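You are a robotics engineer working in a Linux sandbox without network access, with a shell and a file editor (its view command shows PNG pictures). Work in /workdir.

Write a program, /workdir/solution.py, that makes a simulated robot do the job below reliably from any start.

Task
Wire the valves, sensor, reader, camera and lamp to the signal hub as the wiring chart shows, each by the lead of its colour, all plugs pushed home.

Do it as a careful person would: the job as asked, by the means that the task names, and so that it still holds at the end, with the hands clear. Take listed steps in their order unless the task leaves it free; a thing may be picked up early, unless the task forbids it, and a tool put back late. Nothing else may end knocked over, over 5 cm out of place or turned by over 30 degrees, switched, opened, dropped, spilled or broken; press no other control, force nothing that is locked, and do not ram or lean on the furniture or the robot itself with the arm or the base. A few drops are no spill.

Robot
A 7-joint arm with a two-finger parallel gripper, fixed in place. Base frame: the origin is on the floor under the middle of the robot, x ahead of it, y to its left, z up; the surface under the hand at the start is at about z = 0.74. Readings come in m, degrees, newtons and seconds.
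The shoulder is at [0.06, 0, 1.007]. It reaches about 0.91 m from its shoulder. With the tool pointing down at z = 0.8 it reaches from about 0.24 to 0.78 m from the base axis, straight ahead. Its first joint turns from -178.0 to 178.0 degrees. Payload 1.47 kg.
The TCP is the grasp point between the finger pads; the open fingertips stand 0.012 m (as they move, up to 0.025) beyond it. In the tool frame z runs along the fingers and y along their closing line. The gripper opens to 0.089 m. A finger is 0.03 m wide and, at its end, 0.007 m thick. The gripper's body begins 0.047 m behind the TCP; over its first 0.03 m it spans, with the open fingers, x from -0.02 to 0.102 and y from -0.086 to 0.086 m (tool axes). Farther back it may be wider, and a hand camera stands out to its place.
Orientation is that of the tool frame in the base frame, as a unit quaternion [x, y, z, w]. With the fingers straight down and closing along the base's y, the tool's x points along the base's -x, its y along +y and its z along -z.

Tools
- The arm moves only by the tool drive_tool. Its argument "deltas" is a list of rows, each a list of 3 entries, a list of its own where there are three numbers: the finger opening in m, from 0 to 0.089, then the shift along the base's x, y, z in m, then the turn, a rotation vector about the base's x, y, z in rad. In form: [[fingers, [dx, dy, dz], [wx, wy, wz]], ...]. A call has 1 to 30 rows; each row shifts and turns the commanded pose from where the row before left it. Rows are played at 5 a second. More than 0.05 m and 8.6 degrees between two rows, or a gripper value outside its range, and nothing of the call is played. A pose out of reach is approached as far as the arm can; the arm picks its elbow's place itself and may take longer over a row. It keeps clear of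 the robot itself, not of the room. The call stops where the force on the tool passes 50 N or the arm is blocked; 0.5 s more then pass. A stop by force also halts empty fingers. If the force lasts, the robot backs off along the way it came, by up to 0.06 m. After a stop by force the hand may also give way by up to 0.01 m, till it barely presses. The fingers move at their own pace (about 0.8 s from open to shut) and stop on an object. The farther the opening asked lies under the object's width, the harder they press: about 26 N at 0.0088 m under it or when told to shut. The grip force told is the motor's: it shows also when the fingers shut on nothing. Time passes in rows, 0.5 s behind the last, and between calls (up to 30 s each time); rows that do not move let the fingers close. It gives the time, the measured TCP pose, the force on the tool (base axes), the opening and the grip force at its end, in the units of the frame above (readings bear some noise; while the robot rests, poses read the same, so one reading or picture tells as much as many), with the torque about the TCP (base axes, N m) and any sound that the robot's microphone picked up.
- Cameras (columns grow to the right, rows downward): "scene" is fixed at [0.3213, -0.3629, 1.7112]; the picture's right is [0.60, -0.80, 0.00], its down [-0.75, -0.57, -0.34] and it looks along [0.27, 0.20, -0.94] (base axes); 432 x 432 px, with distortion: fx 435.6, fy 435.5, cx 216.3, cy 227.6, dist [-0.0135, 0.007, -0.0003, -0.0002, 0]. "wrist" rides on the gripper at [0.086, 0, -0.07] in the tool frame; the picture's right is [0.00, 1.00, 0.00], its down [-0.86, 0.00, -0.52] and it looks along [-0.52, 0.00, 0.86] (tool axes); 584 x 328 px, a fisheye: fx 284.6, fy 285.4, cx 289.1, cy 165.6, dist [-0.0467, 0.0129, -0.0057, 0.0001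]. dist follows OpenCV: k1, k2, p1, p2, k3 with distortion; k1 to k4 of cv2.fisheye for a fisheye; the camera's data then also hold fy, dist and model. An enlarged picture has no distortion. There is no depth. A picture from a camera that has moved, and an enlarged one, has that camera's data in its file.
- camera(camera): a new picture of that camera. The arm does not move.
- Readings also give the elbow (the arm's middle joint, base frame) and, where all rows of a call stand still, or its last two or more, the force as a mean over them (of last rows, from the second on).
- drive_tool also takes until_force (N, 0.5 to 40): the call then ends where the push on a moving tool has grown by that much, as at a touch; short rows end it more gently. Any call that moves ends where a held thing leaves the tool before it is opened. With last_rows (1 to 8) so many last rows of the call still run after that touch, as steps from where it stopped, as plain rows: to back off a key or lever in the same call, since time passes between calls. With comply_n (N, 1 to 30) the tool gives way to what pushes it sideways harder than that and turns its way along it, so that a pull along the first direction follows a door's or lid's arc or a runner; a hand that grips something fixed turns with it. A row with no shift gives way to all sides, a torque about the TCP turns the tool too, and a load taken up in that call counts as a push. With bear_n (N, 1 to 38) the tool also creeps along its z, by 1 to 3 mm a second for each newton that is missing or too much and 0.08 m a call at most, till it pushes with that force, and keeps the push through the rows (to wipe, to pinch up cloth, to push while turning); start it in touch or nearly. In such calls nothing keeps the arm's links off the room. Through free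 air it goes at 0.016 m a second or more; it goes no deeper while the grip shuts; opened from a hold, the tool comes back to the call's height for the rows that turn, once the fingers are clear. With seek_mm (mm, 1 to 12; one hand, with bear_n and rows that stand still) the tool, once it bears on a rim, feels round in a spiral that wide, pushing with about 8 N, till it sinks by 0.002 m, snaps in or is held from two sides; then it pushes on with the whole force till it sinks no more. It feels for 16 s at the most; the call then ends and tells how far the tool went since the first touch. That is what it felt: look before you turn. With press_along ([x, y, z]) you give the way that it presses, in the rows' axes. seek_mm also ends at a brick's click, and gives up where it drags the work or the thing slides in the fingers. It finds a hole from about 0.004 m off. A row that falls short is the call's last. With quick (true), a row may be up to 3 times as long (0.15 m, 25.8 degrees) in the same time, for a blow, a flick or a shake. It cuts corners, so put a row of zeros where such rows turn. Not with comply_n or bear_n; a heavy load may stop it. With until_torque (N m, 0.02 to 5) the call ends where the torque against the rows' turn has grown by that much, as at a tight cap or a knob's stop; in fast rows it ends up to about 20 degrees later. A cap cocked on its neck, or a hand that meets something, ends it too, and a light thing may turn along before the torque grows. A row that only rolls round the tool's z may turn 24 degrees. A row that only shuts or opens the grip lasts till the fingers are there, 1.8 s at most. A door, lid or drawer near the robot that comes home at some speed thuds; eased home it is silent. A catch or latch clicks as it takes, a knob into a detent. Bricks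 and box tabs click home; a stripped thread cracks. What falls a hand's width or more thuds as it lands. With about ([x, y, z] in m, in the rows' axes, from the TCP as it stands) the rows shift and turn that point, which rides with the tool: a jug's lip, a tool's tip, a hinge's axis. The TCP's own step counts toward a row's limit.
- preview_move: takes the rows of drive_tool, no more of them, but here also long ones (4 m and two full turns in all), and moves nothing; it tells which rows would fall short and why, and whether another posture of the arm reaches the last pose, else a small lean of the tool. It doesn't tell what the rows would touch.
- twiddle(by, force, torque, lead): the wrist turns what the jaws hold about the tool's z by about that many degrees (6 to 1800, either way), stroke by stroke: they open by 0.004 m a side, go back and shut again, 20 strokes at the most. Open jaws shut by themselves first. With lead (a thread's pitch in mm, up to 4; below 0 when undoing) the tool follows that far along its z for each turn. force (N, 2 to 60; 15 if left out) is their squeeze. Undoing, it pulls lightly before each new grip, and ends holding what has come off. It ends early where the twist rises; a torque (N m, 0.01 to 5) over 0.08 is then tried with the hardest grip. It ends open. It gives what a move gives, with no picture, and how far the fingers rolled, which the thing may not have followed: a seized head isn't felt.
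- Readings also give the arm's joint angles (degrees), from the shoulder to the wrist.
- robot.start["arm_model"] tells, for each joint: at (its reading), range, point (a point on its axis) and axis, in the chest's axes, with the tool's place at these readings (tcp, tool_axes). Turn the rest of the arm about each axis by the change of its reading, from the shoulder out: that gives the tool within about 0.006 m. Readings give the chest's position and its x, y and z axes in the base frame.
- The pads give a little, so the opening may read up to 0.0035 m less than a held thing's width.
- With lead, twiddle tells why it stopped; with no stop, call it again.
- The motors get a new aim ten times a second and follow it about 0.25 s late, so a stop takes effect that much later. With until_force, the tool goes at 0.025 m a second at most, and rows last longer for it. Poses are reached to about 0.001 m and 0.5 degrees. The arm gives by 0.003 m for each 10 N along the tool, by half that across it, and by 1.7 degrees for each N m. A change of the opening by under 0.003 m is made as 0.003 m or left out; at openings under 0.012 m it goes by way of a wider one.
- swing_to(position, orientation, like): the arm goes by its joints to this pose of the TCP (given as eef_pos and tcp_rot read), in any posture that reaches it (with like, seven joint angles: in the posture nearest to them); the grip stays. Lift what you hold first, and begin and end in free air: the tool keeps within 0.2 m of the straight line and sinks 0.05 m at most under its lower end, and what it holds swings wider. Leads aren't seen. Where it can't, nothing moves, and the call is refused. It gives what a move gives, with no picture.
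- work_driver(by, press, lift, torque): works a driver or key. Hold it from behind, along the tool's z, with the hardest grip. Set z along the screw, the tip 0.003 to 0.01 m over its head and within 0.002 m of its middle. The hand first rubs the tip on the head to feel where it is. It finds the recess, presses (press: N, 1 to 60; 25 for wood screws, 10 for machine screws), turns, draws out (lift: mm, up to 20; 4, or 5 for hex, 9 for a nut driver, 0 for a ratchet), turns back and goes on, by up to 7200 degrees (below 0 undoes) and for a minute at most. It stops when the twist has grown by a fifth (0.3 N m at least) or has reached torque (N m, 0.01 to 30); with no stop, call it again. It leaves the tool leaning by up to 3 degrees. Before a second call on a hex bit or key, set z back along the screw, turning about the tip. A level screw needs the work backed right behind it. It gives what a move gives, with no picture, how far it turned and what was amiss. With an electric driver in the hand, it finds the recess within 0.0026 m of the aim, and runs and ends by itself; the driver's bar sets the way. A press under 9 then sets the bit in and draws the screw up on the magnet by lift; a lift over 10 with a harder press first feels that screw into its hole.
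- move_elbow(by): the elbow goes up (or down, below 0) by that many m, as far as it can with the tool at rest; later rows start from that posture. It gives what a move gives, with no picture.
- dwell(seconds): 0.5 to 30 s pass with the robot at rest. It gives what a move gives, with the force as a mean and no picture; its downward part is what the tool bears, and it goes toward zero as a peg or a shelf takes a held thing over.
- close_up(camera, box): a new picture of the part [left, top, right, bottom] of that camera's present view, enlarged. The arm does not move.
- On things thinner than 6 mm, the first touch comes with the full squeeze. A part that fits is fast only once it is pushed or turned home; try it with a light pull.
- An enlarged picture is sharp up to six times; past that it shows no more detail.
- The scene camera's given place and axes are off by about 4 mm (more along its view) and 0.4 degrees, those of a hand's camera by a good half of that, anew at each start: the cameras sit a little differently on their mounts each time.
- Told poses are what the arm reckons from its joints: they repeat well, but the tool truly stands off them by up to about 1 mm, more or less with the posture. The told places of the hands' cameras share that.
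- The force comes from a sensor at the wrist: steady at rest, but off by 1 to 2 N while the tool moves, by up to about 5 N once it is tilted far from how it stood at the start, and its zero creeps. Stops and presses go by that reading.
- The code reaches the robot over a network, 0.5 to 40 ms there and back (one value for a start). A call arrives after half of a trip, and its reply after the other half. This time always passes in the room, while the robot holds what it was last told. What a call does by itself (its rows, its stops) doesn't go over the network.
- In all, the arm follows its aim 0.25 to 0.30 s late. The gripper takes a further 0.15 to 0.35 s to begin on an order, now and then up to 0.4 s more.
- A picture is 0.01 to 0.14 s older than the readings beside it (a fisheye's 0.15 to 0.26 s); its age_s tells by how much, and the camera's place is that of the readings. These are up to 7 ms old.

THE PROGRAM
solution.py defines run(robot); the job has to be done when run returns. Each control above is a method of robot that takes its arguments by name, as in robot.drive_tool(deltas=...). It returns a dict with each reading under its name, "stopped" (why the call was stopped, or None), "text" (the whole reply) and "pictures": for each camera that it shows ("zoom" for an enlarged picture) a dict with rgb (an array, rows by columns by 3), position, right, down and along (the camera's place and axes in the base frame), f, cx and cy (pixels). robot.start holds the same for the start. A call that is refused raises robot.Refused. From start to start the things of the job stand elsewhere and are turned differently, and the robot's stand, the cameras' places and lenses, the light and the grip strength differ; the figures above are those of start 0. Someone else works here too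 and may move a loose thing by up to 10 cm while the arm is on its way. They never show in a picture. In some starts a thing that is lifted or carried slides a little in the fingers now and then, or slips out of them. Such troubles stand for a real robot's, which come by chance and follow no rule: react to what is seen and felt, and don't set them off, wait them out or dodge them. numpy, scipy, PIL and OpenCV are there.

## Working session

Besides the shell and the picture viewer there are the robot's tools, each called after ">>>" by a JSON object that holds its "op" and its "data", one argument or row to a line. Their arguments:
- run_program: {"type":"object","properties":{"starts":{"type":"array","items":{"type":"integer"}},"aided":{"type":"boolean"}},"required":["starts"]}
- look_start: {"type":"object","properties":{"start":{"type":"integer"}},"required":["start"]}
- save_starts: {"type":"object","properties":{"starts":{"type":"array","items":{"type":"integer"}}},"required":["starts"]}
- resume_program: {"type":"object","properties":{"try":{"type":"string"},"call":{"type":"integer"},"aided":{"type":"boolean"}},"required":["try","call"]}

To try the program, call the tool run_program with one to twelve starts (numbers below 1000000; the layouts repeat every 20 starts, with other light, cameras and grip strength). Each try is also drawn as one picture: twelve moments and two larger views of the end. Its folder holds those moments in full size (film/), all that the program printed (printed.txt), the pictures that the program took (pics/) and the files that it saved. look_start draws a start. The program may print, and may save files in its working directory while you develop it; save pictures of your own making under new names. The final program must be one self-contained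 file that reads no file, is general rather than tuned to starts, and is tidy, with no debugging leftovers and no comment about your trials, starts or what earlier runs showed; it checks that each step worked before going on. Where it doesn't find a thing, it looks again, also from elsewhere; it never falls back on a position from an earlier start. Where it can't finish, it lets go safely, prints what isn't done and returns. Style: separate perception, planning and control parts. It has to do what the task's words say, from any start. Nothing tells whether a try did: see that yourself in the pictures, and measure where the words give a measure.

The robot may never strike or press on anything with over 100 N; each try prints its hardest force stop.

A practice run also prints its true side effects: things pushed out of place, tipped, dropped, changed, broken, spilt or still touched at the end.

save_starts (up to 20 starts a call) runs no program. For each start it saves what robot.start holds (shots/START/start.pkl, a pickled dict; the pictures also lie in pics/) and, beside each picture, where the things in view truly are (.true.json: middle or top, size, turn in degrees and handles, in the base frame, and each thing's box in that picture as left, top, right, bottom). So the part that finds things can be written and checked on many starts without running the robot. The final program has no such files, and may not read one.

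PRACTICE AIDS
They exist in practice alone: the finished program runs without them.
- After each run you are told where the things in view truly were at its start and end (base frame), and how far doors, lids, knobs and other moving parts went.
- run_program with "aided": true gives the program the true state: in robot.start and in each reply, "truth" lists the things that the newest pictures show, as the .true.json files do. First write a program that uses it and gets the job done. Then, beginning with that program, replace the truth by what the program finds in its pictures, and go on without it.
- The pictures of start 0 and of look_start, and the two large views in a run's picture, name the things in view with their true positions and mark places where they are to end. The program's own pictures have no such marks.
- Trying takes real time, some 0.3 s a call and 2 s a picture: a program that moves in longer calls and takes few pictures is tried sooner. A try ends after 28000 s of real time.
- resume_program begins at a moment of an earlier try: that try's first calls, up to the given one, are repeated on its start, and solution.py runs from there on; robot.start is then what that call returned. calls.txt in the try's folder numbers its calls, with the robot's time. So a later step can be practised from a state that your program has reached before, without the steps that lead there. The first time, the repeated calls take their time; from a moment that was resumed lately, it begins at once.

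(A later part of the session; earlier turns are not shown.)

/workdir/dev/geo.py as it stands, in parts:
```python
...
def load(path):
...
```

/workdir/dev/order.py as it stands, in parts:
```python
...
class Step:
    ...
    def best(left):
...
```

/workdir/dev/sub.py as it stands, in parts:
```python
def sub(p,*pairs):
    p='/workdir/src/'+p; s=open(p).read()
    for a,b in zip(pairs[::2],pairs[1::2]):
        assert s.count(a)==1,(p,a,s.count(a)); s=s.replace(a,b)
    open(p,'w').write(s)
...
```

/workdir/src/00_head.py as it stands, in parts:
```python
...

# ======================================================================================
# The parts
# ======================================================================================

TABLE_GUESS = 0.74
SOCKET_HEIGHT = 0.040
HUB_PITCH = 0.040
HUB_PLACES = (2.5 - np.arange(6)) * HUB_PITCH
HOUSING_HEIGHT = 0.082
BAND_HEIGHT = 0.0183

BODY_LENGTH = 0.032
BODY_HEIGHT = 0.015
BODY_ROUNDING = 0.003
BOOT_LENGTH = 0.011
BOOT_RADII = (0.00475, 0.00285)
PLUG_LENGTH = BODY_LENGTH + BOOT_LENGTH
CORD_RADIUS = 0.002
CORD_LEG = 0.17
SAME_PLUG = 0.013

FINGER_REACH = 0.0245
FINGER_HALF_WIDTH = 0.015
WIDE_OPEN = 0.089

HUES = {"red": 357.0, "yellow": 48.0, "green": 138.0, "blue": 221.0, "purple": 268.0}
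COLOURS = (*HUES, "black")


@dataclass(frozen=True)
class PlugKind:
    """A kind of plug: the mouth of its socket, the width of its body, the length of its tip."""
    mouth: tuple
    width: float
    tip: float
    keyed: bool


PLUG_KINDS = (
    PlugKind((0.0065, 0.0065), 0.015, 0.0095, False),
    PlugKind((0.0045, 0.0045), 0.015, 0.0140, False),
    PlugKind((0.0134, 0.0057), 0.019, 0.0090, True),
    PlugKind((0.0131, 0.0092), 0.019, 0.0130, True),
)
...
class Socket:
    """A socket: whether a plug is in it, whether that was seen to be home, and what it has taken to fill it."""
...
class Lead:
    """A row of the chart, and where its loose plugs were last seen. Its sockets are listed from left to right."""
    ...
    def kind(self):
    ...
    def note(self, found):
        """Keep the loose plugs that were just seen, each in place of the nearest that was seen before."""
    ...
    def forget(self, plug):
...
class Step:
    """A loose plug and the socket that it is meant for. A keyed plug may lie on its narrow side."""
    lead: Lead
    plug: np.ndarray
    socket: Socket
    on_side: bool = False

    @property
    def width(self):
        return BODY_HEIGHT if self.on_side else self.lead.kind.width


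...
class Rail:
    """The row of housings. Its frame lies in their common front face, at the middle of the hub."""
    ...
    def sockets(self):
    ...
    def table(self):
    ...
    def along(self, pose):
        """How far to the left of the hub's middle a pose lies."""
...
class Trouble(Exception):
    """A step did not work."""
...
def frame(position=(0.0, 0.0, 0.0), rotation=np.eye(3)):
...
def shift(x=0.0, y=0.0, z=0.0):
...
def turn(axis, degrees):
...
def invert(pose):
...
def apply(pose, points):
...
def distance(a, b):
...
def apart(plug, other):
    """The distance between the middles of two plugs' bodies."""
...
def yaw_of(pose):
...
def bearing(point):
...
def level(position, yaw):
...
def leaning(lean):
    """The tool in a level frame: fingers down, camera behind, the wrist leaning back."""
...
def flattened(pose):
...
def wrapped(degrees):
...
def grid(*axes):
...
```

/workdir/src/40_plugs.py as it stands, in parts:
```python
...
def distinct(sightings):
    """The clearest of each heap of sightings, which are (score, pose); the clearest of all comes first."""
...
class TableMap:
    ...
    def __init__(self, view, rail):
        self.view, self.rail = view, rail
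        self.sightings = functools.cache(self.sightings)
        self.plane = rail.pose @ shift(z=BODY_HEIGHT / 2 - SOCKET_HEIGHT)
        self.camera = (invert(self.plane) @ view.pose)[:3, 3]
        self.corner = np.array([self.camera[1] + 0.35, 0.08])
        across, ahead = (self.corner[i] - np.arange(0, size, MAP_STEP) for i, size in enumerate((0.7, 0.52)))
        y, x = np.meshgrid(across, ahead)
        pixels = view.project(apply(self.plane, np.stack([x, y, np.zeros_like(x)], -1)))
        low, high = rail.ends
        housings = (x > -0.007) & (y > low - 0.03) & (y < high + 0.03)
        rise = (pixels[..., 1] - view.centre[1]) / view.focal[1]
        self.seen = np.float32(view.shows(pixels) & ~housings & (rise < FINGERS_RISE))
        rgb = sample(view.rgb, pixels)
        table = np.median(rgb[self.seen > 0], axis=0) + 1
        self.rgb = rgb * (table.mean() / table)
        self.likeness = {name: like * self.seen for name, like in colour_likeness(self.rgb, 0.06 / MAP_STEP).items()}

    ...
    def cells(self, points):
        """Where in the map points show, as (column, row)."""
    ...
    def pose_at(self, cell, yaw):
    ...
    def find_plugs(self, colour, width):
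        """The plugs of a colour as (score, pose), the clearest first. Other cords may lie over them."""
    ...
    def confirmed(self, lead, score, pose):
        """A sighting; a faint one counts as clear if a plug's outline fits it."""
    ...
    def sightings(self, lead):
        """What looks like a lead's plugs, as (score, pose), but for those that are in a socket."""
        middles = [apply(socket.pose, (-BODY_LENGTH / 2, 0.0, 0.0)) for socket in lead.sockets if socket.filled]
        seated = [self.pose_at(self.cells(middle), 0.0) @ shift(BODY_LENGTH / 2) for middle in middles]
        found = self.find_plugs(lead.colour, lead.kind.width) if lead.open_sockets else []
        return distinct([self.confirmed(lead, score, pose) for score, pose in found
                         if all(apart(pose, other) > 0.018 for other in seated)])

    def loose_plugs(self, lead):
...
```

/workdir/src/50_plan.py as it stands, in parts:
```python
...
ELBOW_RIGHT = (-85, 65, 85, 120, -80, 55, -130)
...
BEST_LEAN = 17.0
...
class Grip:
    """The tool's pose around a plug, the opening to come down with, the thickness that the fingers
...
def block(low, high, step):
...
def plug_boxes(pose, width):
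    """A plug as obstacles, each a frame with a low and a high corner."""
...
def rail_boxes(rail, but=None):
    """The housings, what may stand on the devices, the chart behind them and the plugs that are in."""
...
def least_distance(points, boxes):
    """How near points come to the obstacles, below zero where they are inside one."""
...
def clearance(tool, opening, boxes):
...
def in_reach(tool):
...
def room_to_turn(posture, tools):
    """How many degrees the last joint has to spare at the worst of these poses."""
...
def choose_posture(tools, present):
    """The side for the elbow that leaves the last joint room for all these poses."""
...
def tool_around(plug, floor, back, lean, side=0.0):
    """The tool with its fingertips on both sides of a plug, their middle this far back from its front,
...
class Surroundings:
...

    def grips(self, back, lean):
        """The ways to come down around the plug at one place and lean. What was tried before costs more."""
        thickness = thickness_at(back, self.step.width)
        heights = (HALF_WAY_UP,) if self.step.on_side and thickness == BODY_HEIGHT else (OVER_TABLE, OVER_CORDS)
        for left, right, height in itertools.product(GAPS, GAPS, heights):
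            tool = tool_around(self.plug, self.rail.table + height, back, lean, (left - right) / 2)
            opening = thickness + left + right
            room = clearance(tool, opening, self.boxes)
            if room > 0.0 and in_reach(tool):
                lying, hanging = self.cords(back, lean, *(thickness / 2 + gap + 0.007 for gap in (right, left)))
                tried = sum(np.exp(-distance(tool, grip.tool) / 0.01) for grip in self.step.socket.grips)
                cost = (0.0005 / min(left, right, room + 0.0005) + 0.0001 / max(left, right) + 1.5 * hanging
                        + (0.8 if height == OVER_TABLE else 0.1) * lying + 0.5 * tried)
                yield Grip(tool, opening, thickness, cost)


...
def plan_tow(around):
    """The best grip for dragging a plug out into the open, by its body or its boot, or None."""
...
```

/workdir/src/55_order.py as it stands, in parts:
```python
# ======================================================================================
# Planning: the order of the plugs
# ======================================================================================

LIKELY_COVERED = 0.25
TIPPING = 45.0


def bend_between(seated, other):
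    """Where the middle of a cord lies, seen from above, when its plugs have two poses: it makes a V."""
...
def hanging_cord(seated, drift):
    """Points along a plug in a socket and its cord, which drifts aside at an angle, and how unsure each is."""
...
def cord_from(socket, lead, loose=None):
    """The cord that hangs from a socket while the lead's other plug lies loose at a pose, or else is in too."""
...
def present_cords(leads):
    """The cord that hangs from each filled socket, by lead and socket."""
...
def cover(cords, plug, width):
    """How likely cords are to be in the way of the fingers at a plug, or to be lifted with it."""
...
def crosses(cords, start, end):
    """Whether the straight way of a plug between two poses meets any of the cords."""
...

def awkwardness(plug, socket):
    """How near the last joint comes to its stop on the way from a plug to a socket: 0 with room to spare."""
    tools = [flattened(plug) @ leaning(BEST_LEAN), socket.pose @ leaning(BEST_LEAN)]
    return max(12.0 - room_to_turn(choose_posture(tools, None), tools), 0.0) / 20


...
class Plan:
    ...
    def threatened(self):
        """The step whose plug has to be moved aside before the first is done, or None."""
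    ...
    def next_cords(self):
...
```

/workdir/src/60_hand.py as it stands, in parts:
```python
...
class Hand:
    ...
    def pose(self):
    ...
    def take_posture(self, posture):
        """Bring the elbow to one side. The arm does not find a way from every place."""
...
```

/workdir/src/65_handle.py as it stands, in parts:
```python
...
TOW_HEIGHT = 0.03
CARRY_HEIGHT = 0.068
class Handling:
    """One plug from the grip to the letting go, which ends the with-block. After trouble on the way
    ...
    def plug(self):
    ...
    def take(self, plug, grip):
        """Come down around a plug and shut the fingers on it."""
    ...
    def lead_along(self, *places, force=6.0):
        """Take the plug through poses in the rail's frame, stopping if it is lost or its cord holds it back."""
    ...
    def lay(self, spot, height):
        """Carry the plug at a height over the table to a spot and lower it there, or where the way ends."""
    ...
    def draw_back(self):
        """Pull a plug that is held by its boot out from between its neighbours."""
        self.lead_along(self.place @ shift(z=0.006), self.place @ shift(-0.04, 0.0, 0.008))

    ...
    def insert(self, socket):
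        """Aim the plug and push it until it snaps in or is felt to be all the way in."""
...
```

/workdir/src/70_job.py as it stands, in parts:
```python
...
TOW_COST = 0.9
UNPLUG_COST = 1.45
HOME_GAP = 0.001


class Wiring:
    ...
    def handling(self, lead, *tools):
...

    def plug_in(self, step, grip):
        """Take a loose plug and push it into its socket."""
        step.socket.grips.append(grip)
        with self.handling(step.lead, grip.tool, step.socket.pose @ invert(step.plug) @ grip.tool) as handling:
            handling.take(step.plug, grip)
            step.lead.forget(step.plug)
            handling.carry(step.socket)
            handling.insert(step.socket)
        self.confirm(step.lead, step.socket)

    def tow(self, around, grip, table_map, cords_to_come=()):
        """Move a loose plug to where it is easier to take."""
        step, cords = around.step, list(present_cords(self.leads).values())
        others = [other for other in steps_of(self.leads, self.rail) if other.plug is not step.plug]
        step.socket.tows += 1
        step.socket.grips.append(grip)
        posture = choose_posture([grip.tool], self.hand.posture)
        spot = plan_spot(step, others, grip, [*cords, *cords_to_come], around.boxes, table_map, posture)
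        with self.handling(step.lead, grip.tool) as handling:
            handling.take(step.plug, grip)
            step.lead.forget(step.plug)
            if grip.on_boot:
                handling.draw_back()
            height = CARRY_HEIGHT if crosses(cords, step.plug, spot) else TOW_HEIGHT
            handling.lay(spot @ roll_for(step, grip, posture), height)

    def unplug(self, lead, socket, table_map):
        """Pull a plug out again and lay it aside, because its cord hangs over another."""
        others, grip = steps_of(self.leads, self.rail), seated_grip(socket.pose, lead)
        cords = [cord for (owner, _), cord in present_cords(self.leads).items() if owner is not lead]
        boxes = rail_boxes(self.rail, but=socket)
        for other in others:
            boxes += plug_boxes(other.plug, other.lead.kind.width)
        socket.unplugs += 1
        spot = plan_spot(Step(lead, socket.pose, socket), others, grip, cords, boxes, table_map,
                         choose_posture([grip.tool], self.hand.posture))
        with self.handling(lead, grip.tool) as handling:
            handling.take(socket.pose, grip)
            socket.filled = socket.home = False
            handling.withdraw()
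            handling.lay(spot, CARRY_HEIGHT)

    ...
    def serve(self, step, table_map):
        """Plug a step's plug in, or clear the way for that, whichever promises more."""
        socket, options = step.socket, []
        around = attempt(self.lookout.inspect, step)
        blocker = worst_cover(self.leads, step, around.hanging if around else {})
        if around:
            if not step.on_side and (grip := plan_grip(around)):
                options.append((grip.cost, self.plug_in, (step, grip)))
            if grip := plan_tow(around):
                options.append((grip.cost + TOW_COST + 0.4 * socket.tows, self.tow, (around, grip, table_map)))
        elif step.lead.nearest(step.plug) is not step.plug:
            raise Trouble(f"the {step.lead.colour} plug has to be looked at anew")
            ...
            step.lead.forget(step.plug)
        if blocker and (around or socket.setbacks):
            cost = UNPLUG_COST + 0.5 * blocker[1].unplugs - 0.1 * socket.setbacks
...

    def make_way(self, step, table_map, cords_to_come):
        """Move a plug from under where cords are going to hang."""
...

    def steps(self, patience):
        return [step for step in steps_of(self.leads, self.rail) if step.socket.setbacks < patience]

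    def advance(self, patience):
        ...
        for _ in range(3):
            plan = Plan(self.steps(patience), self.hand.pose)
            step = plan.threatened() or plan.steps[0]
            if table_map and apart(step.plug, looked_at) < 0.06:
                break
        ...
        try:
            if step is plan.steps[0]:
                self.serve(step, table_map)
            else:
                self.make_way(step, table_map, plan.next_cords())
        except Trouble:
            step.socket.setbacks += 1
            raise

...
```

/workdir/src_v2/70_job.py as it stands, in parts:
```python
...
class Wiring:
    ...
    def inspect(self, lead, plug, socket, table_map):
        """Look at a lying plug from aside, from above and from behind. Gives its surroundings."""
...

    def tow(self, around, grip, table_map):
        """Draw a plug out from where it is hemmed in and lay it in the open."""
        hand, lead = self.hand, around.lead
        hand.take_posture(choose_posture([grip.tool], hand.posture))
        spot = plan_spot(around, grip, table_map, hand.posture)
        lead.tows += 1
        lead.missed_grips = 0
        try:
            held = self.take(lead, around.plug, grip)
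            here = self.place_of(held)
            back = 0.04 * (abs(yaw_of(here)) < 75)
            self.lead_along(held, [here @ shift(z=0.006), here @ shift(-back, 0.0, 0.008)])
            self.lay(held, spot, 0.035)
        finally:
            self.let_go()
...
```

View /workdir/dev/a.png

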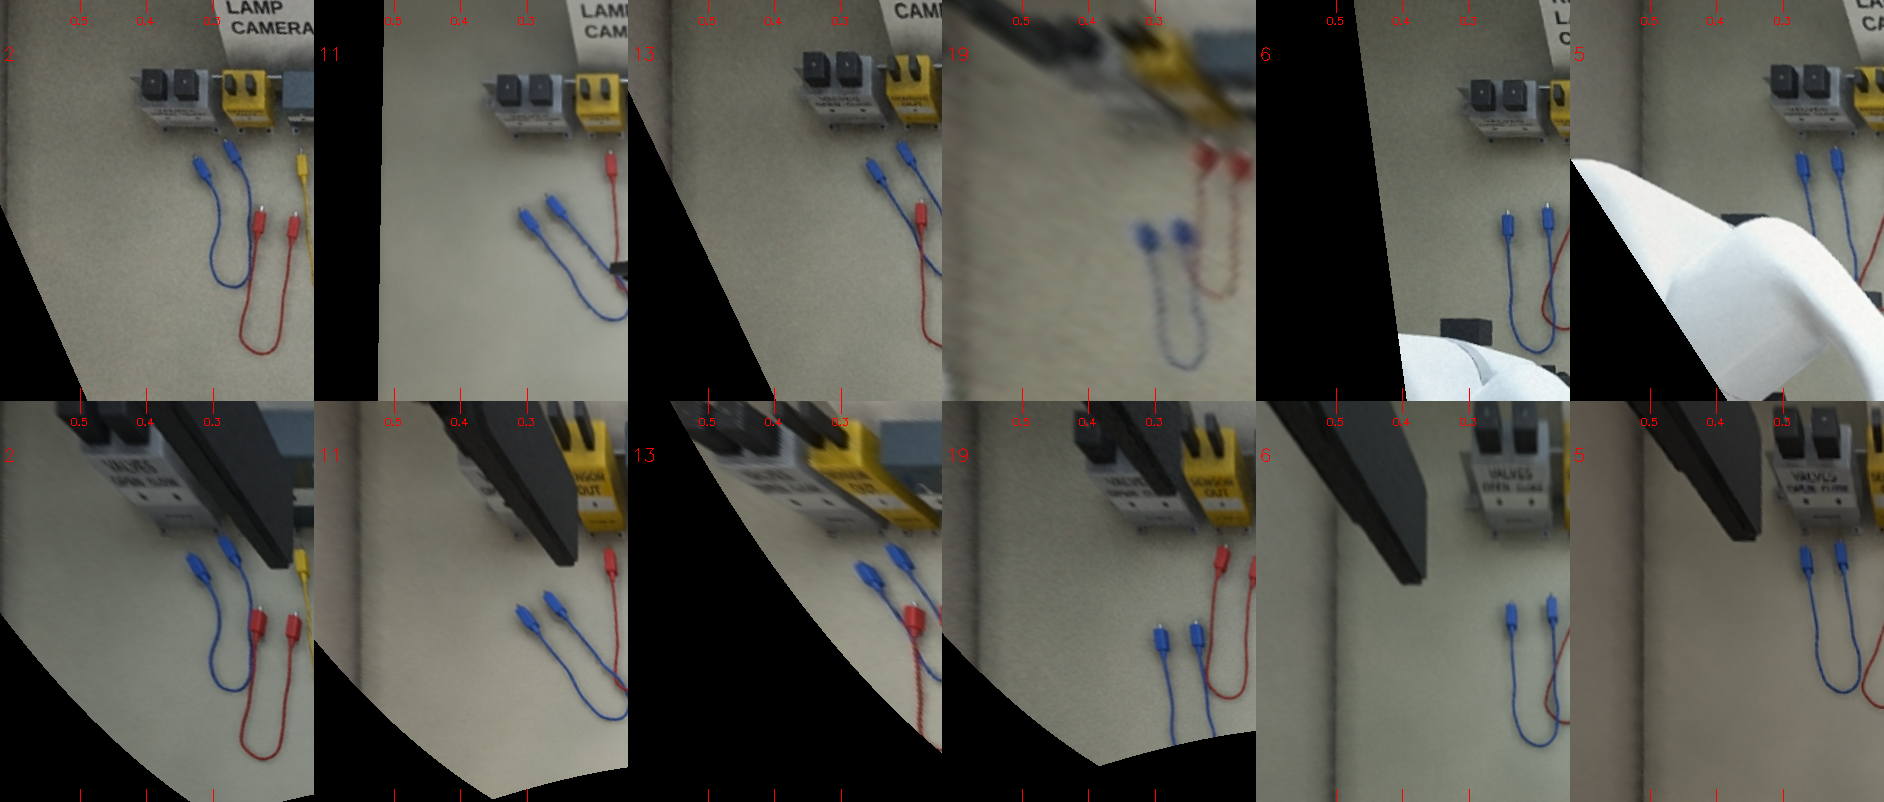

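```bash
cd /workdir && cp -r src src_v5 && cat dev/sub.py && cat > /tmp/e1.py <<'E'
import sys; sys.path.insert(0,'/workdir/dev')
import re
def rd(f): return open('/workdir/src/'+f).read()
def wr(f,s): open('/workdir/src/'+f,'w').write(s)
def sub(f,a,b):
    s=rd(f); assert s.count(a)==1,(f,a,s.count(a)); wr(f,s.replace(a,b))
def between(f,a,b,new):
    s=rd(f); i=s.index(a); j=s.index(b,i) if b else len(s); wr(f,s[:i]+new+s[j:])

sub('00_head.py','''    """A loose plug and the socket that it is meant for. A keyed plug may lie on its narrow side."""
    lead: Lead
    plug: np.ndarray
    socket: Socket
    on_side: bool = False
''','''    """A loose plug, the socket that it is meant for, and the stretch along the rail in which it should wait.
    A keyed plug may lie on its narrow side."""
    lead: Lead
    plug: np.ndarray
    socket: Socket
    lane: tuple = (-np.inf, np.inf)
    on_side: bool = False
''')

sub('40_plugs.py','''        self.sightings = functools.cache(self.sightings)
''','''        self.sighted = {}
''')
sub('40_plugs.py','''        middles = [apply(socket.pose, (-BODY_LENGTH / 2, 0.0, 0.0)) for socket in lead.sockets if socket.filled]
        seated = [self.pose_at(self.cells(middle), 0.0) @ shift(BODY_LENGTH / 2) for middle in middles]
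        found = self.find_plugs(lead.colour, lead.kind.width) if lead.open_sockets else []
        return distinct([self.confirmed(lead, score, pose) for score, pose in found
                         if all(apart(pose, other) > 0.018 for other in seated)])
''','''        if lead not in self.sighted:
            middles = [apply(socket.pose, (-BODY_LENGTH / 2, 0.0, 0.0)) for socket in lead.sockets if socket.filled]
            seated = [self.pose_at(self.cells(middle), 0.0) @ shift(BODY_LENGTH / 2) for middle in middles]
            found = self.find_plugs(lead.colour, lead.kind.width) if lead.open_sockets else []
            self.sighted[lead] = distinct([self.confirmed(lead, score, pose) for score, pose in found
                                           if all(apart(pose, other) > 0.018 for other in seated)])
        return self.sighted[lead]
''')

sub('50_plan.py','''    def grips(self, back, lean):
''','''    def roofed(self, grip):
        """Whether something hangs over the plug ahead of the fingers, so that it cannot be lifted where it lies."""
        x, y, z = self.points.T
        ahead = apply(invert(flattened(self.plug)) @ grip.tool, (-FINGER_HALF_WIDTH, 0.0, FINGER_REACH))[0]
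        roof = (x > ahead) & (x < self.lead.kind.tip) & (np.abs(y) < self.step.width / 2) & (z > BODY_HEIGHT + 0.004)
        return self.clutter[roof].sum() > 30

    def grips(self, back, lean):
''')

f='55_order.py'
sub(f,'''# Planning: the order of the plugs
# ======================================================================================

LIKELY_COVERED = 0.25
TIPPING = 45.0

''','''# Planning: the hanging cords
# ======================================================================================
''')
between(f,'def awkwardness',None,'''# ======================================================================================
# Planning: the order of the plugs, and where they wait
# ======================================================================================

SOCKET_MARGIN = 0.027
PLUG_SPACING = 0.044
LANE_SLACK = 0.010
BEYOND_RAIL = 0.06
BEST_SPAN = 0.09
MOST_TOWS = 3
TIPPING = 45.0


def steps_of(leads, rail):
    """What is left to do. A lead's left plug belongs to its left socket."""
    return [Step(lead, plug, socket) for lead in leads for plug, socket in
            zip(sorted(lead.last_seen, key=lambda plug: -rail.along(plug)), lead.open_sockets)]


def place_of(plug, rail):
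    return rail.along(plug @ shift(-BODY_LENGTH / 2))


def off_lane(place, lane):
    """How far to the left a plug has to go to be in a lane."""
    return np.clip(place, *lane) - place


class Plan:
    """The leads are wired in layers: each whole lead in turn, over the cords of those before it. Until then its
    plugs wait in lanes outside the stretch that those cords hang across. The order is the one with the fewest
    plugs to move into their lanes. row lists the steps from right to left."""

    def __init__(self, steps, rail, hand_pose):
        self.rail, self.hand_place = rail, rail.along(hand_pose)
        self.middles = {step.lead: np.mean([place_of(other.plug, rail) for other in steps if other.lead is step.lead])
                        for step in steps}
        self.spans = {lead: [rail.along(socket.pose) for socket in lead.sockets] for lead in self.middles}
        self.row = sorted(steps, key=lambda step: (self.middles[step.lead], place_of(step.plug, rail)))
        self.places = np.array([place_of(step.plug, rail) for step in self.row])
        self.movable = np.array([step.socket.tows + step.socket.setbacks < MOST_TOWS for step in self.row])
        self.room = np.add(rail.ends, (-BEYOND_RAIL, BEYOND_RAIL))
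        self.order = min(itertools.permutations(self.middles), key=self.cost)
        for step, *lane in zip(self.row, *self.lanes(self.order)):
            step.lane = lane

    def lanes(self, order):
        """The right and the left ends of the row's lanes when the leads are wired in an order."""
        right, left = np.repeat(self.room[:, None], len(self.row), 1)
        for i, step in enumerate(self.row):
            margin = SOCKET_MARGIN + step.lead.kind.width / 2
            for earlier in order[:order.index(step.lead)]:
                if self.middles[earlier] < self.middles[step.lead]:
                    right[i] = max(right[i], max(self.spans[earlier]) + margin)
                else:
                    left[i] = min(left[i], min(self.spans[earlier]) - margin)
        stagger = PLUG_SPACING * np.arange(len(self.row))
        return (np.maximum.accumulate(right - stagger) + stagger,
                np.minimum.accumulate((left - stagger)[::-1])[::-1] + stagger)

    def cost(self, order):
        """About how many tows an order takes. A lead that is begun comes first, unless it was unplugged again."""
        right, left = self.lanes(order)
        moves = np.abs(off_lane(self.places, (right, left)))
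        tows = np.where(self.movable, 1.0, 3.0) @ (moves > LANE_SLACK) + 5 * moves.sum()
        way = np.abs(np.diff([self.hand_place, *map(self.middles.get, order)])).sum()
        waiting = order[0].open_sockets
        urge = 0.5 * (len(waiting) == 1) - 1.5 * sum(socket.unplugs for socket in waiting)
        return tows + 50 * np.maximum(right - left, 0.0).sum() + 0.2 * way - urge

    def next_tow(self):
        """The nearest step whose plug has to move to its lane and has no other to wait for, or None."""
        moves = off_lane(self.places, self.lanes(self.order))
        ways = np.append(np.sign(moves) * (np.abs(moves) > LANE_SLACK) * self.movable, 0).astype(int)
        ready = [step for i, step in enumerate(self.row) if ways[i] and ways[i + ways[i]] != ways[i]]
        return min(ready, key=lambda step: abs(self.middles[step.lead] - self.hand_place), default=None)

    def next_plug(self):
        """The step of the first lead that leaves its other plug best. A narrow V of cord shoves that plug
        against the rail, a wide one swings it round."""
        steps = [step for step in self.row if step.lead is self.order[0]]

        def cost(end):
            span = (self.rail.along(steps[end].socket.pose) - place_of(steps[end - 1].plug, self.rail)) * (2 * end - 1)
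            return max(20 * (BEST_SPAN - span), 2 * (span - BEST_SPAN)) + 0.15 * steps[end].socket.setbacks

        return steps[min(range(len(steps)), key=cost)]


def awkwardness(plug, socket):
    """How near the last joint comes to its stop on the way from a plug to a socket: 0 with room to spare."""
    tools = [flattened(plug) @ leaning(BEST_LEAN), socket.pose @ leaning(BEST_LEAN)]
    return max(12.0 - room_to_turn(choose_posture(tools, None), tools), 0.0) / 20


def posture_for_tow(step, grip, rail, present):
    """The posture that suits a grip and the turn of its plug on the way to its lane."""
    swing = np.degrees(off_lane(place_of(step.plug, rail), step.lane) / (PLUG_LENGTH + CORD_LEG))
    return choose_posture([grip.tool, frame(grip.tool[:3, 3]) @ turn("z", swing) @ frame(rotation=grip.tool[:3, :3])],
                          present)


def roll_for(step, grip, posture):
    """The roll with which a plug is laid down: one that lay on its side is tipped towards the elbow, to fall flat."""
    return turn("x", TIPPING * (step.on_side and not grip.on_boot) * (1 if posture is ELBOW_RIGHT else -1))


def plan_spot(step, others, grip, cords, boxes, table_map, posture):
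    """Where to lay a step's plug down: near by and in its lane, with room for the fingers on both sides, out of
    the way of hanging cords, and with its own cord off the other steps. It will point away from its cord's middle."""
    lead, rail, leg = step.lead, table_map.rail, PLUG_LENGTH + CORD_LEG
    hold = roll_for(step, grip, posture) @ invert(flattened(step.plug)) @ grip.tool
    bend = apply(step.plug, (-leg, 0.0, 0.0))
    foreign = [colour for colour in COLOURS if colour != lead.colour]
    under = block((-0.045, -0.011, 0.0), (0.012, 0.011, 0.0), 0.003)
    beside = block((-0.040, -0.024, 0.0), (0.0, 0.024, 0.0), 0.003)
    seated = [socket for socket in lead.sockets if socket.filled and socket is not step.socket]
    mate = next((other.plug for other in others if other.lead is lead),
                next(socket.pose for socket in lead.sockets if socket is not step.socket))
    side = 1 if step.socket is lead.sockets[0] else -1

    def cost_of(spot):
        clutter = sum(clutter_at([table_map], apply(spot, zone), foreign, 0.3).mean() for zone in (under, beside))
        own = [hanging_cord(spot, 0.0)] + [cord_from(socket, lead, spot) for socket in seated]
        covering = sum(cover(own, other.plug, other.lead.kind.width) for other in others)
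        crossed = side * (rail.along(spot) - rail.along(mate)) < 0
        move, shove = np.linalg.norm((spot - step.plug)[:2, 3]), leg - np.linalg.norm((spot[:3, 3] - bend)[:2])
        cramped = (invert(rail.pose) @ spot)[0, 3] + 0.07
        return (4 * clutter + 2 * cover(cords, spot, lead.kind.width + 0.008) + 0.5 * covering + crossed
                + 60 * abs(off_lane(place_of(spot, rail), step.lane)) + 0.5 * awkwardness(spot, step.socket)
                + 3 * move + (move < LANE_SLACK) + 3 * max(shove, 0.0) + 6 * max(cramped, 0.0))

    def feasible(spot):
        tool = spot @ hold
        return (distance(spot, mate) < 0.3 and in_reach(tool) and room_to_turn(posture, [tool]) > 0
                and clearance(tool, grip.opening, boxes) > 0.001
                and least_distance(apply(spot, np.vstack([under, beside])), boxes) > 0.005)

    across = np.clip(rail.along(step.plug), *step.lane) + np.arange(-0.12, 0.121, 0.005)
    places = apply(rail.pose, grid(np.arange(-0.04, -0.17, -0.015), across, [BODY_HEIGHT / 2 - SOCKET_HEIGHT]))
    spot = next(filter(feasible, sorted((level(place, bearing(place - bend)) for place in places), key=cost_of)), None)
    if spot is None:
        raise Trouble(f"there is no free place for the {lead.colour} plug")
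    return spot


''')

f='70_job.py'
sub(f,'''    def plug_in(self, step, grip):
        """Take a loose plug and push it into its socket."""
        step.socket.grips.append(grip)
        with self.handling(step.lead, grip.tool, step.socket.pose @ invert(step.plug) @ grip.tool) as handling:
            handling.take(step.plug, grip)
            step.lead.forget(step.plug)
''','''    def pick_up(self, handling, around, grip):
        """Take a loose plug, and draw it out from between its neighbours or from under a cord."""
        around.step.socket.grips.append(grip)
        handling.take(around.plug, grip)
        around.lead.forget(around.plug)
        if grip.on_boot or around.roofed(grip):
            handling.draw_back()

    def plug_in(self, around, grip):
        """Take a loose plug and push it into its socket."""
        step = around.step
        with self.handling(step.lead, grip.tool, step.socket.pose @ invert(step.plug) @ grip.tool) as handling:
            self.pick_up(handling, around, grip)
''')
between(f,'    def tow(self','    def unplug','''    def tow(self, around, grip, table_map):
        """Move a loose plug to its lane, or to where it is easier to take."""
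        step, cords = around.step, list(present_cords(self.leads).values())
        others = [other for other in steps_of(self.leads, self.rail) if other.plug is not step.plug]
        step.socket.tows += 1
        posture = posture_for_tow(step, grip, self.rail, self.hand.posture)
        spot = plan_spot(step, others, grip, cords, around.boxes, table_map, posture)
        self.hand.take_posture(posture)
        with Handling(self.hand, self.rail, step.lead) as handling:
            self.pick_up(handling, around, grip)
            height = CARRY_HEIGHT if crosses(cords, step.plug, spot) else TOW_HEIGHT
            handling.lay(spot @ roll_for(step, grip, posture), height)

''')
sub(f,'self.plug_in, (step, grip)','self.plug_in, (around, grip)')
sub(f,'if blocker and (around or socket.setbacks):','if blocker and blocker[1].unplugs < MOST_UNPLUGS and (around or socket.setbacks):')
sub(f,'UNPLUG_COST = 1.45\n','UNPLUG_COST = 1.45\nMOST_UNPLUGS = 2\n')
between(f,'    def make_way','    def steps(','''    def make_way(self, step, table_map):
        """Move a plug to its lane, from under where cords are going to hang."""
        around = self.lookout.inspect(step)
        grip = plan_tow(around)
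        if grip is None or grip.cost > UNPLUG_COST:
            raise Trouble(f"there is no room to move the {step.lead.colour} plug aside")
        self.tow(around, grip, table_map)

''')
sub(f,'''            plan = Plan(self.steps(patience), self.hand.pose)
            step = plan.threatened() or plan.steps[0]
''','''            plan = Plan(self.steps(patience), self.rail, self.hand.pose)
            in_the_way = plan.next_tow()
            step = in_the_way or plan.next_plug()
''')
sub(f,'''            if step is plan.steps[0]:
                self.serve(step, table_map)
            else:
                self.make_way(step, table_map, plan.next_cords())
''','''            (self.make_way if in_the_way else self.serve)(step, table_map)
''')
sub('65_handle.py','''        """Pull a plug that is held by its boot out from between its neighbours."""
        self.lead_along(self.place @ shift(z=0.006), self.place @ shift(-0.04, 0.0, 0.008))''','''        """Pull the plug back along its cord, just off the table."""
        self.lead_along(self.place @ shift(z=0.004), self.place @ shift(-0.04, 0.0, 0.006))''')
E
python /tmp/e1.py && cat > dev/sim.py <<'E'
from lib import *
KIND=dict(red=0,blue=0,green=0,yellow=1,black=2,purple=3)
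SOCK=dict(red=(.297,.06),blue=(.253,.10),yellow=(.178,.02),black=(-.02,-.17),purple=(-.10,-.238),green=(-.06,-.306))
class Map:
    def __init__(s,rail,leads): s.rail=rail; s.leads=leads
def clutter_at(maps,points,colours,unseen=0):
    out=np.zeros(len(points))
    for l in maps[0].leads:
        if l.colour in colours:
            for p in l.last_seen:
                x,y,_=apply(invert(p),points).T; out=np.maximum(out,((x<0)&(x>-.2)&(abs(y)<np.where(x>-.032,.009,.002))))
    return out
import lib; lib.clutter_at=clutter_at
def swung(plug,other):
    middle=apply(plug,(-.016,0,0)); bend=bend_between(level(other[:3,3],0),plug); sw=wrapped(bearing(middle[:2]-bend)-yaw_of(plug))
    return level(middle,yaw_of(plug)+.75*sw)@shift(.016)
L=pickle.load(open('layouts.pkl','rb')); tot=0
for k,(hub,plugs) in L.items():
    if len(sys.argv)>1 and k%2!=int(sys.argv[1]): continue
    leads=[]
    for c,ps in plugs.items():
        so=[Socket(level((.709,hub+o,.78),0),PLUG_KINDS[KIND[c]],'H' if abs(o)<.11 else 'D') for o in SOCK[c]]; leads.append(Lead(c,so,[level((*p[:2,3],.7475),yaw_of(p)) for p in ps]))
    ss=[s for l in leads for s in l.sockets]; rail=Rail(level((.709,hub,.78),0),[s for s in ss if s.name=='H'],[s for s in ss if s.name=='D'])
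    nm=lambda s:dict(red='r',blue='b',yellow='y',black='k',purple='p',green='g')[s.lead.colour]+s.socket.name
    hand=level((.6,hub+.2,.9),0); out=''; t=time.time(); risk=0
    while any(l.open_sockets for l in leads):
        plan=Plan(steps_of(leads,rail),rail,hand); v=plan.next_tow(); st=plan.next_plug()
        if v:
            boxes=rail_boxes(rail)+[b for s in plan.row if s is not v for b in plug_boxes(s.plug,s.lead.kind.width)]
            g=Grip(tool_around(v.plug,.742,.02,14),.027,.015,0); cords=list(present_cords(leads).values())
            spot=plan_spot(v,[s for s in plan.row if s is not v],g,cords,boxes,Map(rail,leads),posture_for_tow(v,g,rail,None)); v.socket.tows+=1; tot+=1
            d=(spot[:2,3]-v.plug[:2,3])*1e3; out+=f' {nm(v)}({d[0]:.0f},{d[1]:.0f}>{(.709-spot[0,3])*1e3:.0f},{place_of(spot,rail)*1e3:.0f},{yaw_of(spot):.0f})'; v.lead.forget(v.plug); v.lead.note([spot]); hand=spot; continue
        c=cover(present_cords(leads).values(),st.plug,st.lead.kind.width); a=awkwardness(st.plug,st.socket); risk+=c
        out+=' '+nm(st)+(f'[{c:.2f}]' if c>.12 else '')+(f'<{a:.1f}>' if a>.3 else '')
        st.socket.filled=True; st.lead.last_seen=[swung(p,st.socket.pose) for p in st.lead.last_seen if p is not st.plug]; hand=st.socket.pose
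    print(k,f'r{risk:.1f}',out)
print('tows',tot,time.time()-t)
E
cd dev && nproc && (python sim.py 0 > /tmp/s0 2>&1 & python sim.py 1 > /tmp/s1 2>&1; wait; cat /tmp/s0 /tmp/s1)
```

```text
def sub(p,*pairs):
    p='/workdir/src/'+p; s=open(p).read()
    for a,b in zip(pairs[::2],pairs[1::2]):
        assert s.count(a)==1,(p,a,s.count(a)); s=s.replace(a,b)
    open(p,'w').write(s)
def between(p,a,b,new):
    p='/workdir/src/'+p; s=open(p).read(); i=s.index(a); j=s.index(b,i) if b else len(s)
    open(p,'w').write(s[:i]+new+s[j:])
2
0 r0.0  bD(-30,126>70,380,41) bH(-37,129>70,331,42) rD(12,124>85,257,16) rH(6,103>85,213,16) pH pD<0.5> kD kH gH gD yD yH rD rH bH bD
2 r0.0  bD(-19,128>70,378,54) bH(-120,139>145,341,75) rD(29,95>100,257,14) rH(7,103>130,213,18) gD(-26,-17>70,-321,-3) gH(-24,-25>70,-276,-5) pH pD kD kH gH gD yD yH rD rH bH bD<0.4>
4 r0.0  bD(-6,100>115,376,35) bH(-1,107>100,332,35) rD(-11,91>70,257,38) rH(-5,91>55,213,35) gD(-8,-46>70,-320,-5) gH(-1,-54>70,-276,-7) pD pH kD kH gH gD yD yH rD rH bH bD
6 r0.0  bD(4,99>115,379,25) bH(-6,115>115,333,32) rD(18,92>70,257,-3) rH(14,110>85,215,8) kH(-24,25>70,-18,12) kD(-28,33>70,-63,15) pD pH kD kH gH gD yD yH rD rH bH bD
8 r0.0  bD(-6,91>100,376,39) bH(4,100>70,336,41) rD(29,111>70,260,6) rH(10,83>100,214,11) gD(-23,-47>70,-316,-18) gH(-22,-56>70,-274,-14) pD pH kD kH gH gD yD yH rD rH bH bD
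10 r0.0  bD(10,79>70,376,-2) bH(16,83>85,332,-1) rD(-14,81>70,257,18) rH(-9,94>70,217,21) yD yH pD pH kD kH gH gD rD rH bH bD
12 r0.0  bD(-35,107>70,379,26) bH(-30,115>70,334,27) rD(7,99>85,259,30) rH(-0,107>85,214,32) gD(5,-102>115,-320,-24) gH(20,-109>115,-276,-23) pD pH kD kH gH gD<0.4> yD yH rD rH bH bD
14 r0.0  bD(-0,57>100,376,36) bH(-5,61>85,332,37) rD(7,91>115,260,25) rH(4,99>115,215,27) kH(7,16>70,-16,7) kD(4,24>70,-61,9) gD(4,-44>115,-318,-31) gH(-7,-47>115,-276,-25) pD pH kD kH gH gD<0.6> yH yD rD rH bH bD
16 r0.0  bD(10,111>130,378,10) bH(12,116>145,333,12) rD(-13,84>70,257,-2) rH(9,87>70,213,-1) gD(26,-38>100,-318,23) gH(26,-37>130,-274,23) pH pD kD kH gH gD yD yH rD rH bH bD
18 r0.0  bD(-26,94>70,379,25) bH(-24,102>70,334,27) rD(-0,68>85,261,21) rH(-4,76>85,216,24) gD(15,-37>70,-320,13) gH(21,-41>85,-276,12) pH pD kD kH gH gD yH yD rD rH bH bD
tows 58 11.034212589263916
1 r0.0  bD(-23,87>70,375,39) bH(-23,93>55,331,40) rD(25,70>85,260,25) rH(15,77>85,215,28) kD(-9,14>70,-62,-5) gD(10,-46>100,-318,4) gH(9,-52>115,-273,3) pD pH kD kH gH gD yD yH rD rH bH bD
3 r0.0  bD(-33,109>70,377,34) bH(-36,117>70,332,36) rD(16,94>115,257,17) rH(22,102>115,213,18) gD(-10,-15>70,-320,-23) gH(-26,-20>70,-275,-26) pD pH kD kH gH gD yD yH rD rH bH bD
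5 r0.0  bD(-31,73>70,378,30) bH(-38,80>70,333,32) rD(-13,97>70,259,8) rH(4,102>70,215,9) kH(-25,12>70,-19,18) kD(-82,24>115,-61,30) gD(11,-22>85,-320,13) gH(13,-28>100,-276,11) pD pH kD kH gH gD yD yH rD rH bH bD
7 r0.0  bD(-3,112>100,376,38) bH(-3,116>70,332,38) yD(-33,-19>70,25,3) kH(-46,-21>100,-67,-3) gD(-14,-31>70,-339,-36) gH(-18,-34>55,-296,-32) pD(-13,-46>55,-251,-17) pH(-16,-54>55,-206,-19) rH rD bH bD yD yH kD kH pH pD gH gD
9 r0.0  bD(-0,93>115,376,34) bH(-1,101>85,332,37) rD(11,107>85,259,8) rH(13,91>100,216,6) gD(-15,-14>70,-317,19) gH(3,-23>70,-277,15) pD pH kD kH gH gD yD yH rD rH bH bD
11 r0.0  bD(21,85>100,379,47) bH(15,82>85,334,49) rD(-33,94>70,258,32) rH(-38,101>70,214,34) gD(9,-32>70,-319,-7) gH(10,-40>70,-275,-9) pD pH kD kH gH gD yD yH rD rH bH bD
13 r0.0  bD(-25,126>85,377,57) bH(-111,132>145,336,74) rD(22,72>100,257,17) rH(21,86>100,217,20) gH(16,-16>55,-273,-17) pD pH kD kH gH gD<0.3> yD yH rD rH bH bD
15 r0.0  bD(-5,74>100,379,22) bH(7,82>85,335,23) rD(-11,89>70,260,48) rH(-20,91>55,215,52) gD(5,-20>100,-317,-16) gH(10,-27>85,-273,-17) pD pH kD kH gH gD yD yH rD rH bH bD
17 r0.0  bD(-16,76>70,376,35) bH(-15,82>55,332,36) rD(-12,84>70,261,22) rH(-11,92>70,216,24) kH(-8,16>70,-18,-6) kD(-0,24>70,-63,-3) pH pD kD kH gH gD yD yH rD rH bH bD
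19 r0.0  bD(-6,106>160,377,33) bH(3,114>145,333,33) rD(-33,76>70,260,6) rH(-19,82>70,216,7) kD(-28,17>100,-61,-8) gD(7,-31>85,-320,-6) gH(9,-39>85,-275,-8) pD pH kD kH gH gD<0.3> yD yH rD rH bH bD
tows 65 13.553878545761108
```

```bash
cd /workdir/dev && python - <<'E'
from sub import *
f='55_order.py'
sub(f,'''    swing = np.degrees(off_lane(place_of(step.plug, rail), step.lane) / (PLUG_LENGTH + CORD_LEG))
    return choose_posture([grip.tool, frame(grip.tool[:3, 3]) @ turn("z", swing) @ frame(rotation=grip.tool[:3, :3])],
                          present)
''','''    aside = rail.pose[:3, 1] * off_lane(place_of(step.plug, rail), step.lane)
    spot = towed(step.plug, step.plug[:3, 3] + aside)
    return choose_posture([grip.tool, spot @ invert(flattened(step.plug)) @ grip.tool], present)
''','''def posture_for_tow''','''def towed(plug, place):
    """How a plug lies when it is moved to a place: it points away from its cord's middle, which follows half way."""
    bend = apply(plug, (-PLUG_LENGTH - CORD_LEG, 0.0, 0.0)) + (place - plug[:3, 3]) / 2
    return level(place, bearing(place - bend))


def posture_for_tow''',
'''    the way of hanging cords, and with its own cord off the other steps. It will point away from its cord's middle."""''',
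'''    the way of hanging cords, and with its own cord off the other steps."""''',
'3 * max(shove, 0.0)','6 * max(shove, 0.0)','6 * max(cramped, 0.0)','9 * max(cramped, 0.0)','[0, 3] + 0.07','[0, 3] + 0.06',
'np.arange(-0.04, -0.17, -0.015)','np.arange(-0.045, -0.17, -0.015)',
'sorted((level(place, bearing(place - bend)) for place in places), key=cost_of)','sorted((towed(step.plug, place) for place in places), key=cost_of)')
E
(python sim.py 0 > /tmp/s0 2>&1 & python sim.py 1 > /tmp/s1 2>&1; wait; cat /tmp/s0 /tmp/s1)
```

```text
0 r0.0  bD(-20,121>60,379,24) bH(-27,129>60,335,26) rD(7,119>90,257,-1) rH(1,103>90,217,3) pH pD<0.5> kD kH gH gD yD yH rD rH bH bD
2 r0.0  bD(-9,128>60,380,43) bH(-110,129>135,334,52) rD(9,95>120,260,4) rH(2,103>135,216,5) gD(-16,-12>60,-317,0) gH(-14,-25>60,-277,-1) pH pD kD kH gH gD yD yH rD rH bH bD
4 r0.0  bD(4,100>105,379,23) bH(-6,107>105,335,25) rD(-1,91>60,259,27) rH(-10,91>60,216,26) gD(2,-41>60,-317,3) gH(9,-49>60,-273,1) pD pH kD kH gH gD yD yH rD rH bH bD
6 r0.0  bD(-1,94>120,377,13) bH(4,110>105,332,18) rD(28,92>60,261,-16) rH(24,105>75,215,-7) kH(-14,25>60,-17,8) kD(-18,33>60,-61,9) pD pH kD kH gH gD yD yH rD rH bH bD
8 r0.0  bD(4,91>90,378,29) bH(-1,95>75,333,32) rD(24,106>75,259,-9) rH(5,78>105,213,-0) gD(-13,-47>60,-319,-11) gH(-12,-56>60,-276,-6) pD pH kD kH gH gD yD yH rD rH bH bD
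10 r0.0  bD(20,79>60,379,-13) bH(26,83>75,335,-12) rD(-4,81>60,260,6) rH(1,89>60,216,7) yD yH pD pH kD kH gH gD rD rH bH bD
12 r0.0  bD(-25,102>60,378,8) bH(-20,110>60,334,9) rD(17,94>75,256,18) rH(10,107>75,217,20) gD(-0,-97>120,-318,-11) gH(-0,-104>135,-274,-11) pD pH kD kH gH gD<0.3> yD yH rD rH bH bD
14 r0.0  bD(-5,57>105,377,30) bH(5,61>75,334,30) rD(2,86>120,258,14) rH(-1,94>120,213,15) kH(2,16>75,-16,5) kD(-1,24>75,-60,6) gD(-1,-44>120,-319,-26) gH(3,-42>105,-272,-18) pD pH kD kH gH gD<0.6> yH yD rD rH bH bD
16 r0.0  bD(20,106>120,377,-5) bH(22,111>135,333,-5) rD(-3,84>60,260,-14) rH(19,87>60,216,-13) gD(21,-38>105,-319,29) gH(21,-37>135,-275,29) pH pD kD kH gH gD yD yH rD rH bH bD
18 r0.0  bD(-16,89>60,378,10) bH(-14,97>60,333,11) rD(-5,63>90,258,13) rH(6,71>75,214,13) gD(10,-32>75,-317,19) gH(16,-36>90,-273,19) pH pD kD kH gH gD yH yD rD rH bH bD
tows 58 12.97589635848999
1 r0.0  bD(-13,87>60,378,27) bH(-28,93>60,334,29) rD(20,65>90,256,19) rH(10,77>90,217,20) kD(-14,14>75,-61,-7) gD(20,-46>90,-319,10) gH(19,-52>105,-275,10) pD pH kD kH gH gD yD yH rD rH bH bD
3 r0.0  bD(-23,104>60,376,17) bH(-26,112>60,331,19) rD(-4,94>135,260,6) rH(2,102>135,216,7) gD(0,-15>60,-321,-20) gH(-16,-25>60,-282,-22) pD pH kD kH gH gD yD yH rD rH bH bD
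5 r0.0  bD(-21,68>60,376,18) bH(-28,80>60,336,20) rD(-3,92>60,258,-7) rH(14,97>60,214,-6) kH(-15,12>60,-19,15) kD(-12,24>45,-58,17) gD(6,-22>90,-321,16) gH(8,-28>105,-277,15) pD pH kD kH gH gD yD yH rD rH bH bD
7 r0.0  bD(7,112>90,378,26) bH(7,116>60,335,26) yD(-23,-19>60,24,6) kH(-36,-16>90,-63,1) gD(-4,-31>60,-340,-31) gH(-23,-34>60,-297,-27) pD(-18,-46>60,-253,-10) pH(-21,-54>60,-208,-12) rH rD bH bD yD yH kD kH pH pD gH gD
9 r0.0  bD(-5,93>120,379,25) bH(-6,101>90,334,27) rD(21,102>75,258,-7) rH(23,86>90,214,-7) gD(-5,-14>60,-317,19) gH(13,-18>60,-272,18) pD pH kD kH gH gD yD yH rD rH bH bD
11 r0.0  bD(1,85>120,379,44) bH(-5,82>105,335,46) rD(-23,89>60,257,17) rH(-28,96>60,213,18) gD(4,-32>75,-321,-3) gH(5,-40>75,-276,-4) pD pH kD kH gH gD yD yH rD rH bH bD
13 r0.0  bD(0,126>60,379,44) bH(-86,132>120,339,52) rD(2,72>120,259,10) rH(1,81>120,215,11) gH(11,-16>60,-273,-16) pD pH kD kH gH gD<0.3> yD yH rD rH bH bD
15 r0.0  bD(5,69>90,377,12) bH(2,77>90,333,13) rD(-1,84>60,257,38) rH(-10,91>45,217,43) gD(-0,-20>105,-318,-14) gH(5,-27>90,-274,-14) pD pH kD kH gH gD yD yH rD rH bH bD
17 r0.0  bD(-6,76>60,379,25) bH(-20,82>60,334,26) rD(-2,79>60,259,10) rH(-1,87>60,215,11) kH(2,16>60,-17,-8) kD(10,24>60,-62,-7) pH pD kD kH gH gD yD yH rD rH bH bD
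19 r0.0  bD(4,106>150,380,20) bH(-2,114>150,336,22) rD(-23,71>60,258,-7) rH(-9,77>60,214,-6) kD(-18,17>90,-61,-9) gD(2,-31>90,-321,-2) gH(4,-39>90,-277,-3) pD pH kD kH gH gD<0.3> yD yH rD rH bH bD
tows 65 13.573841094970703
```

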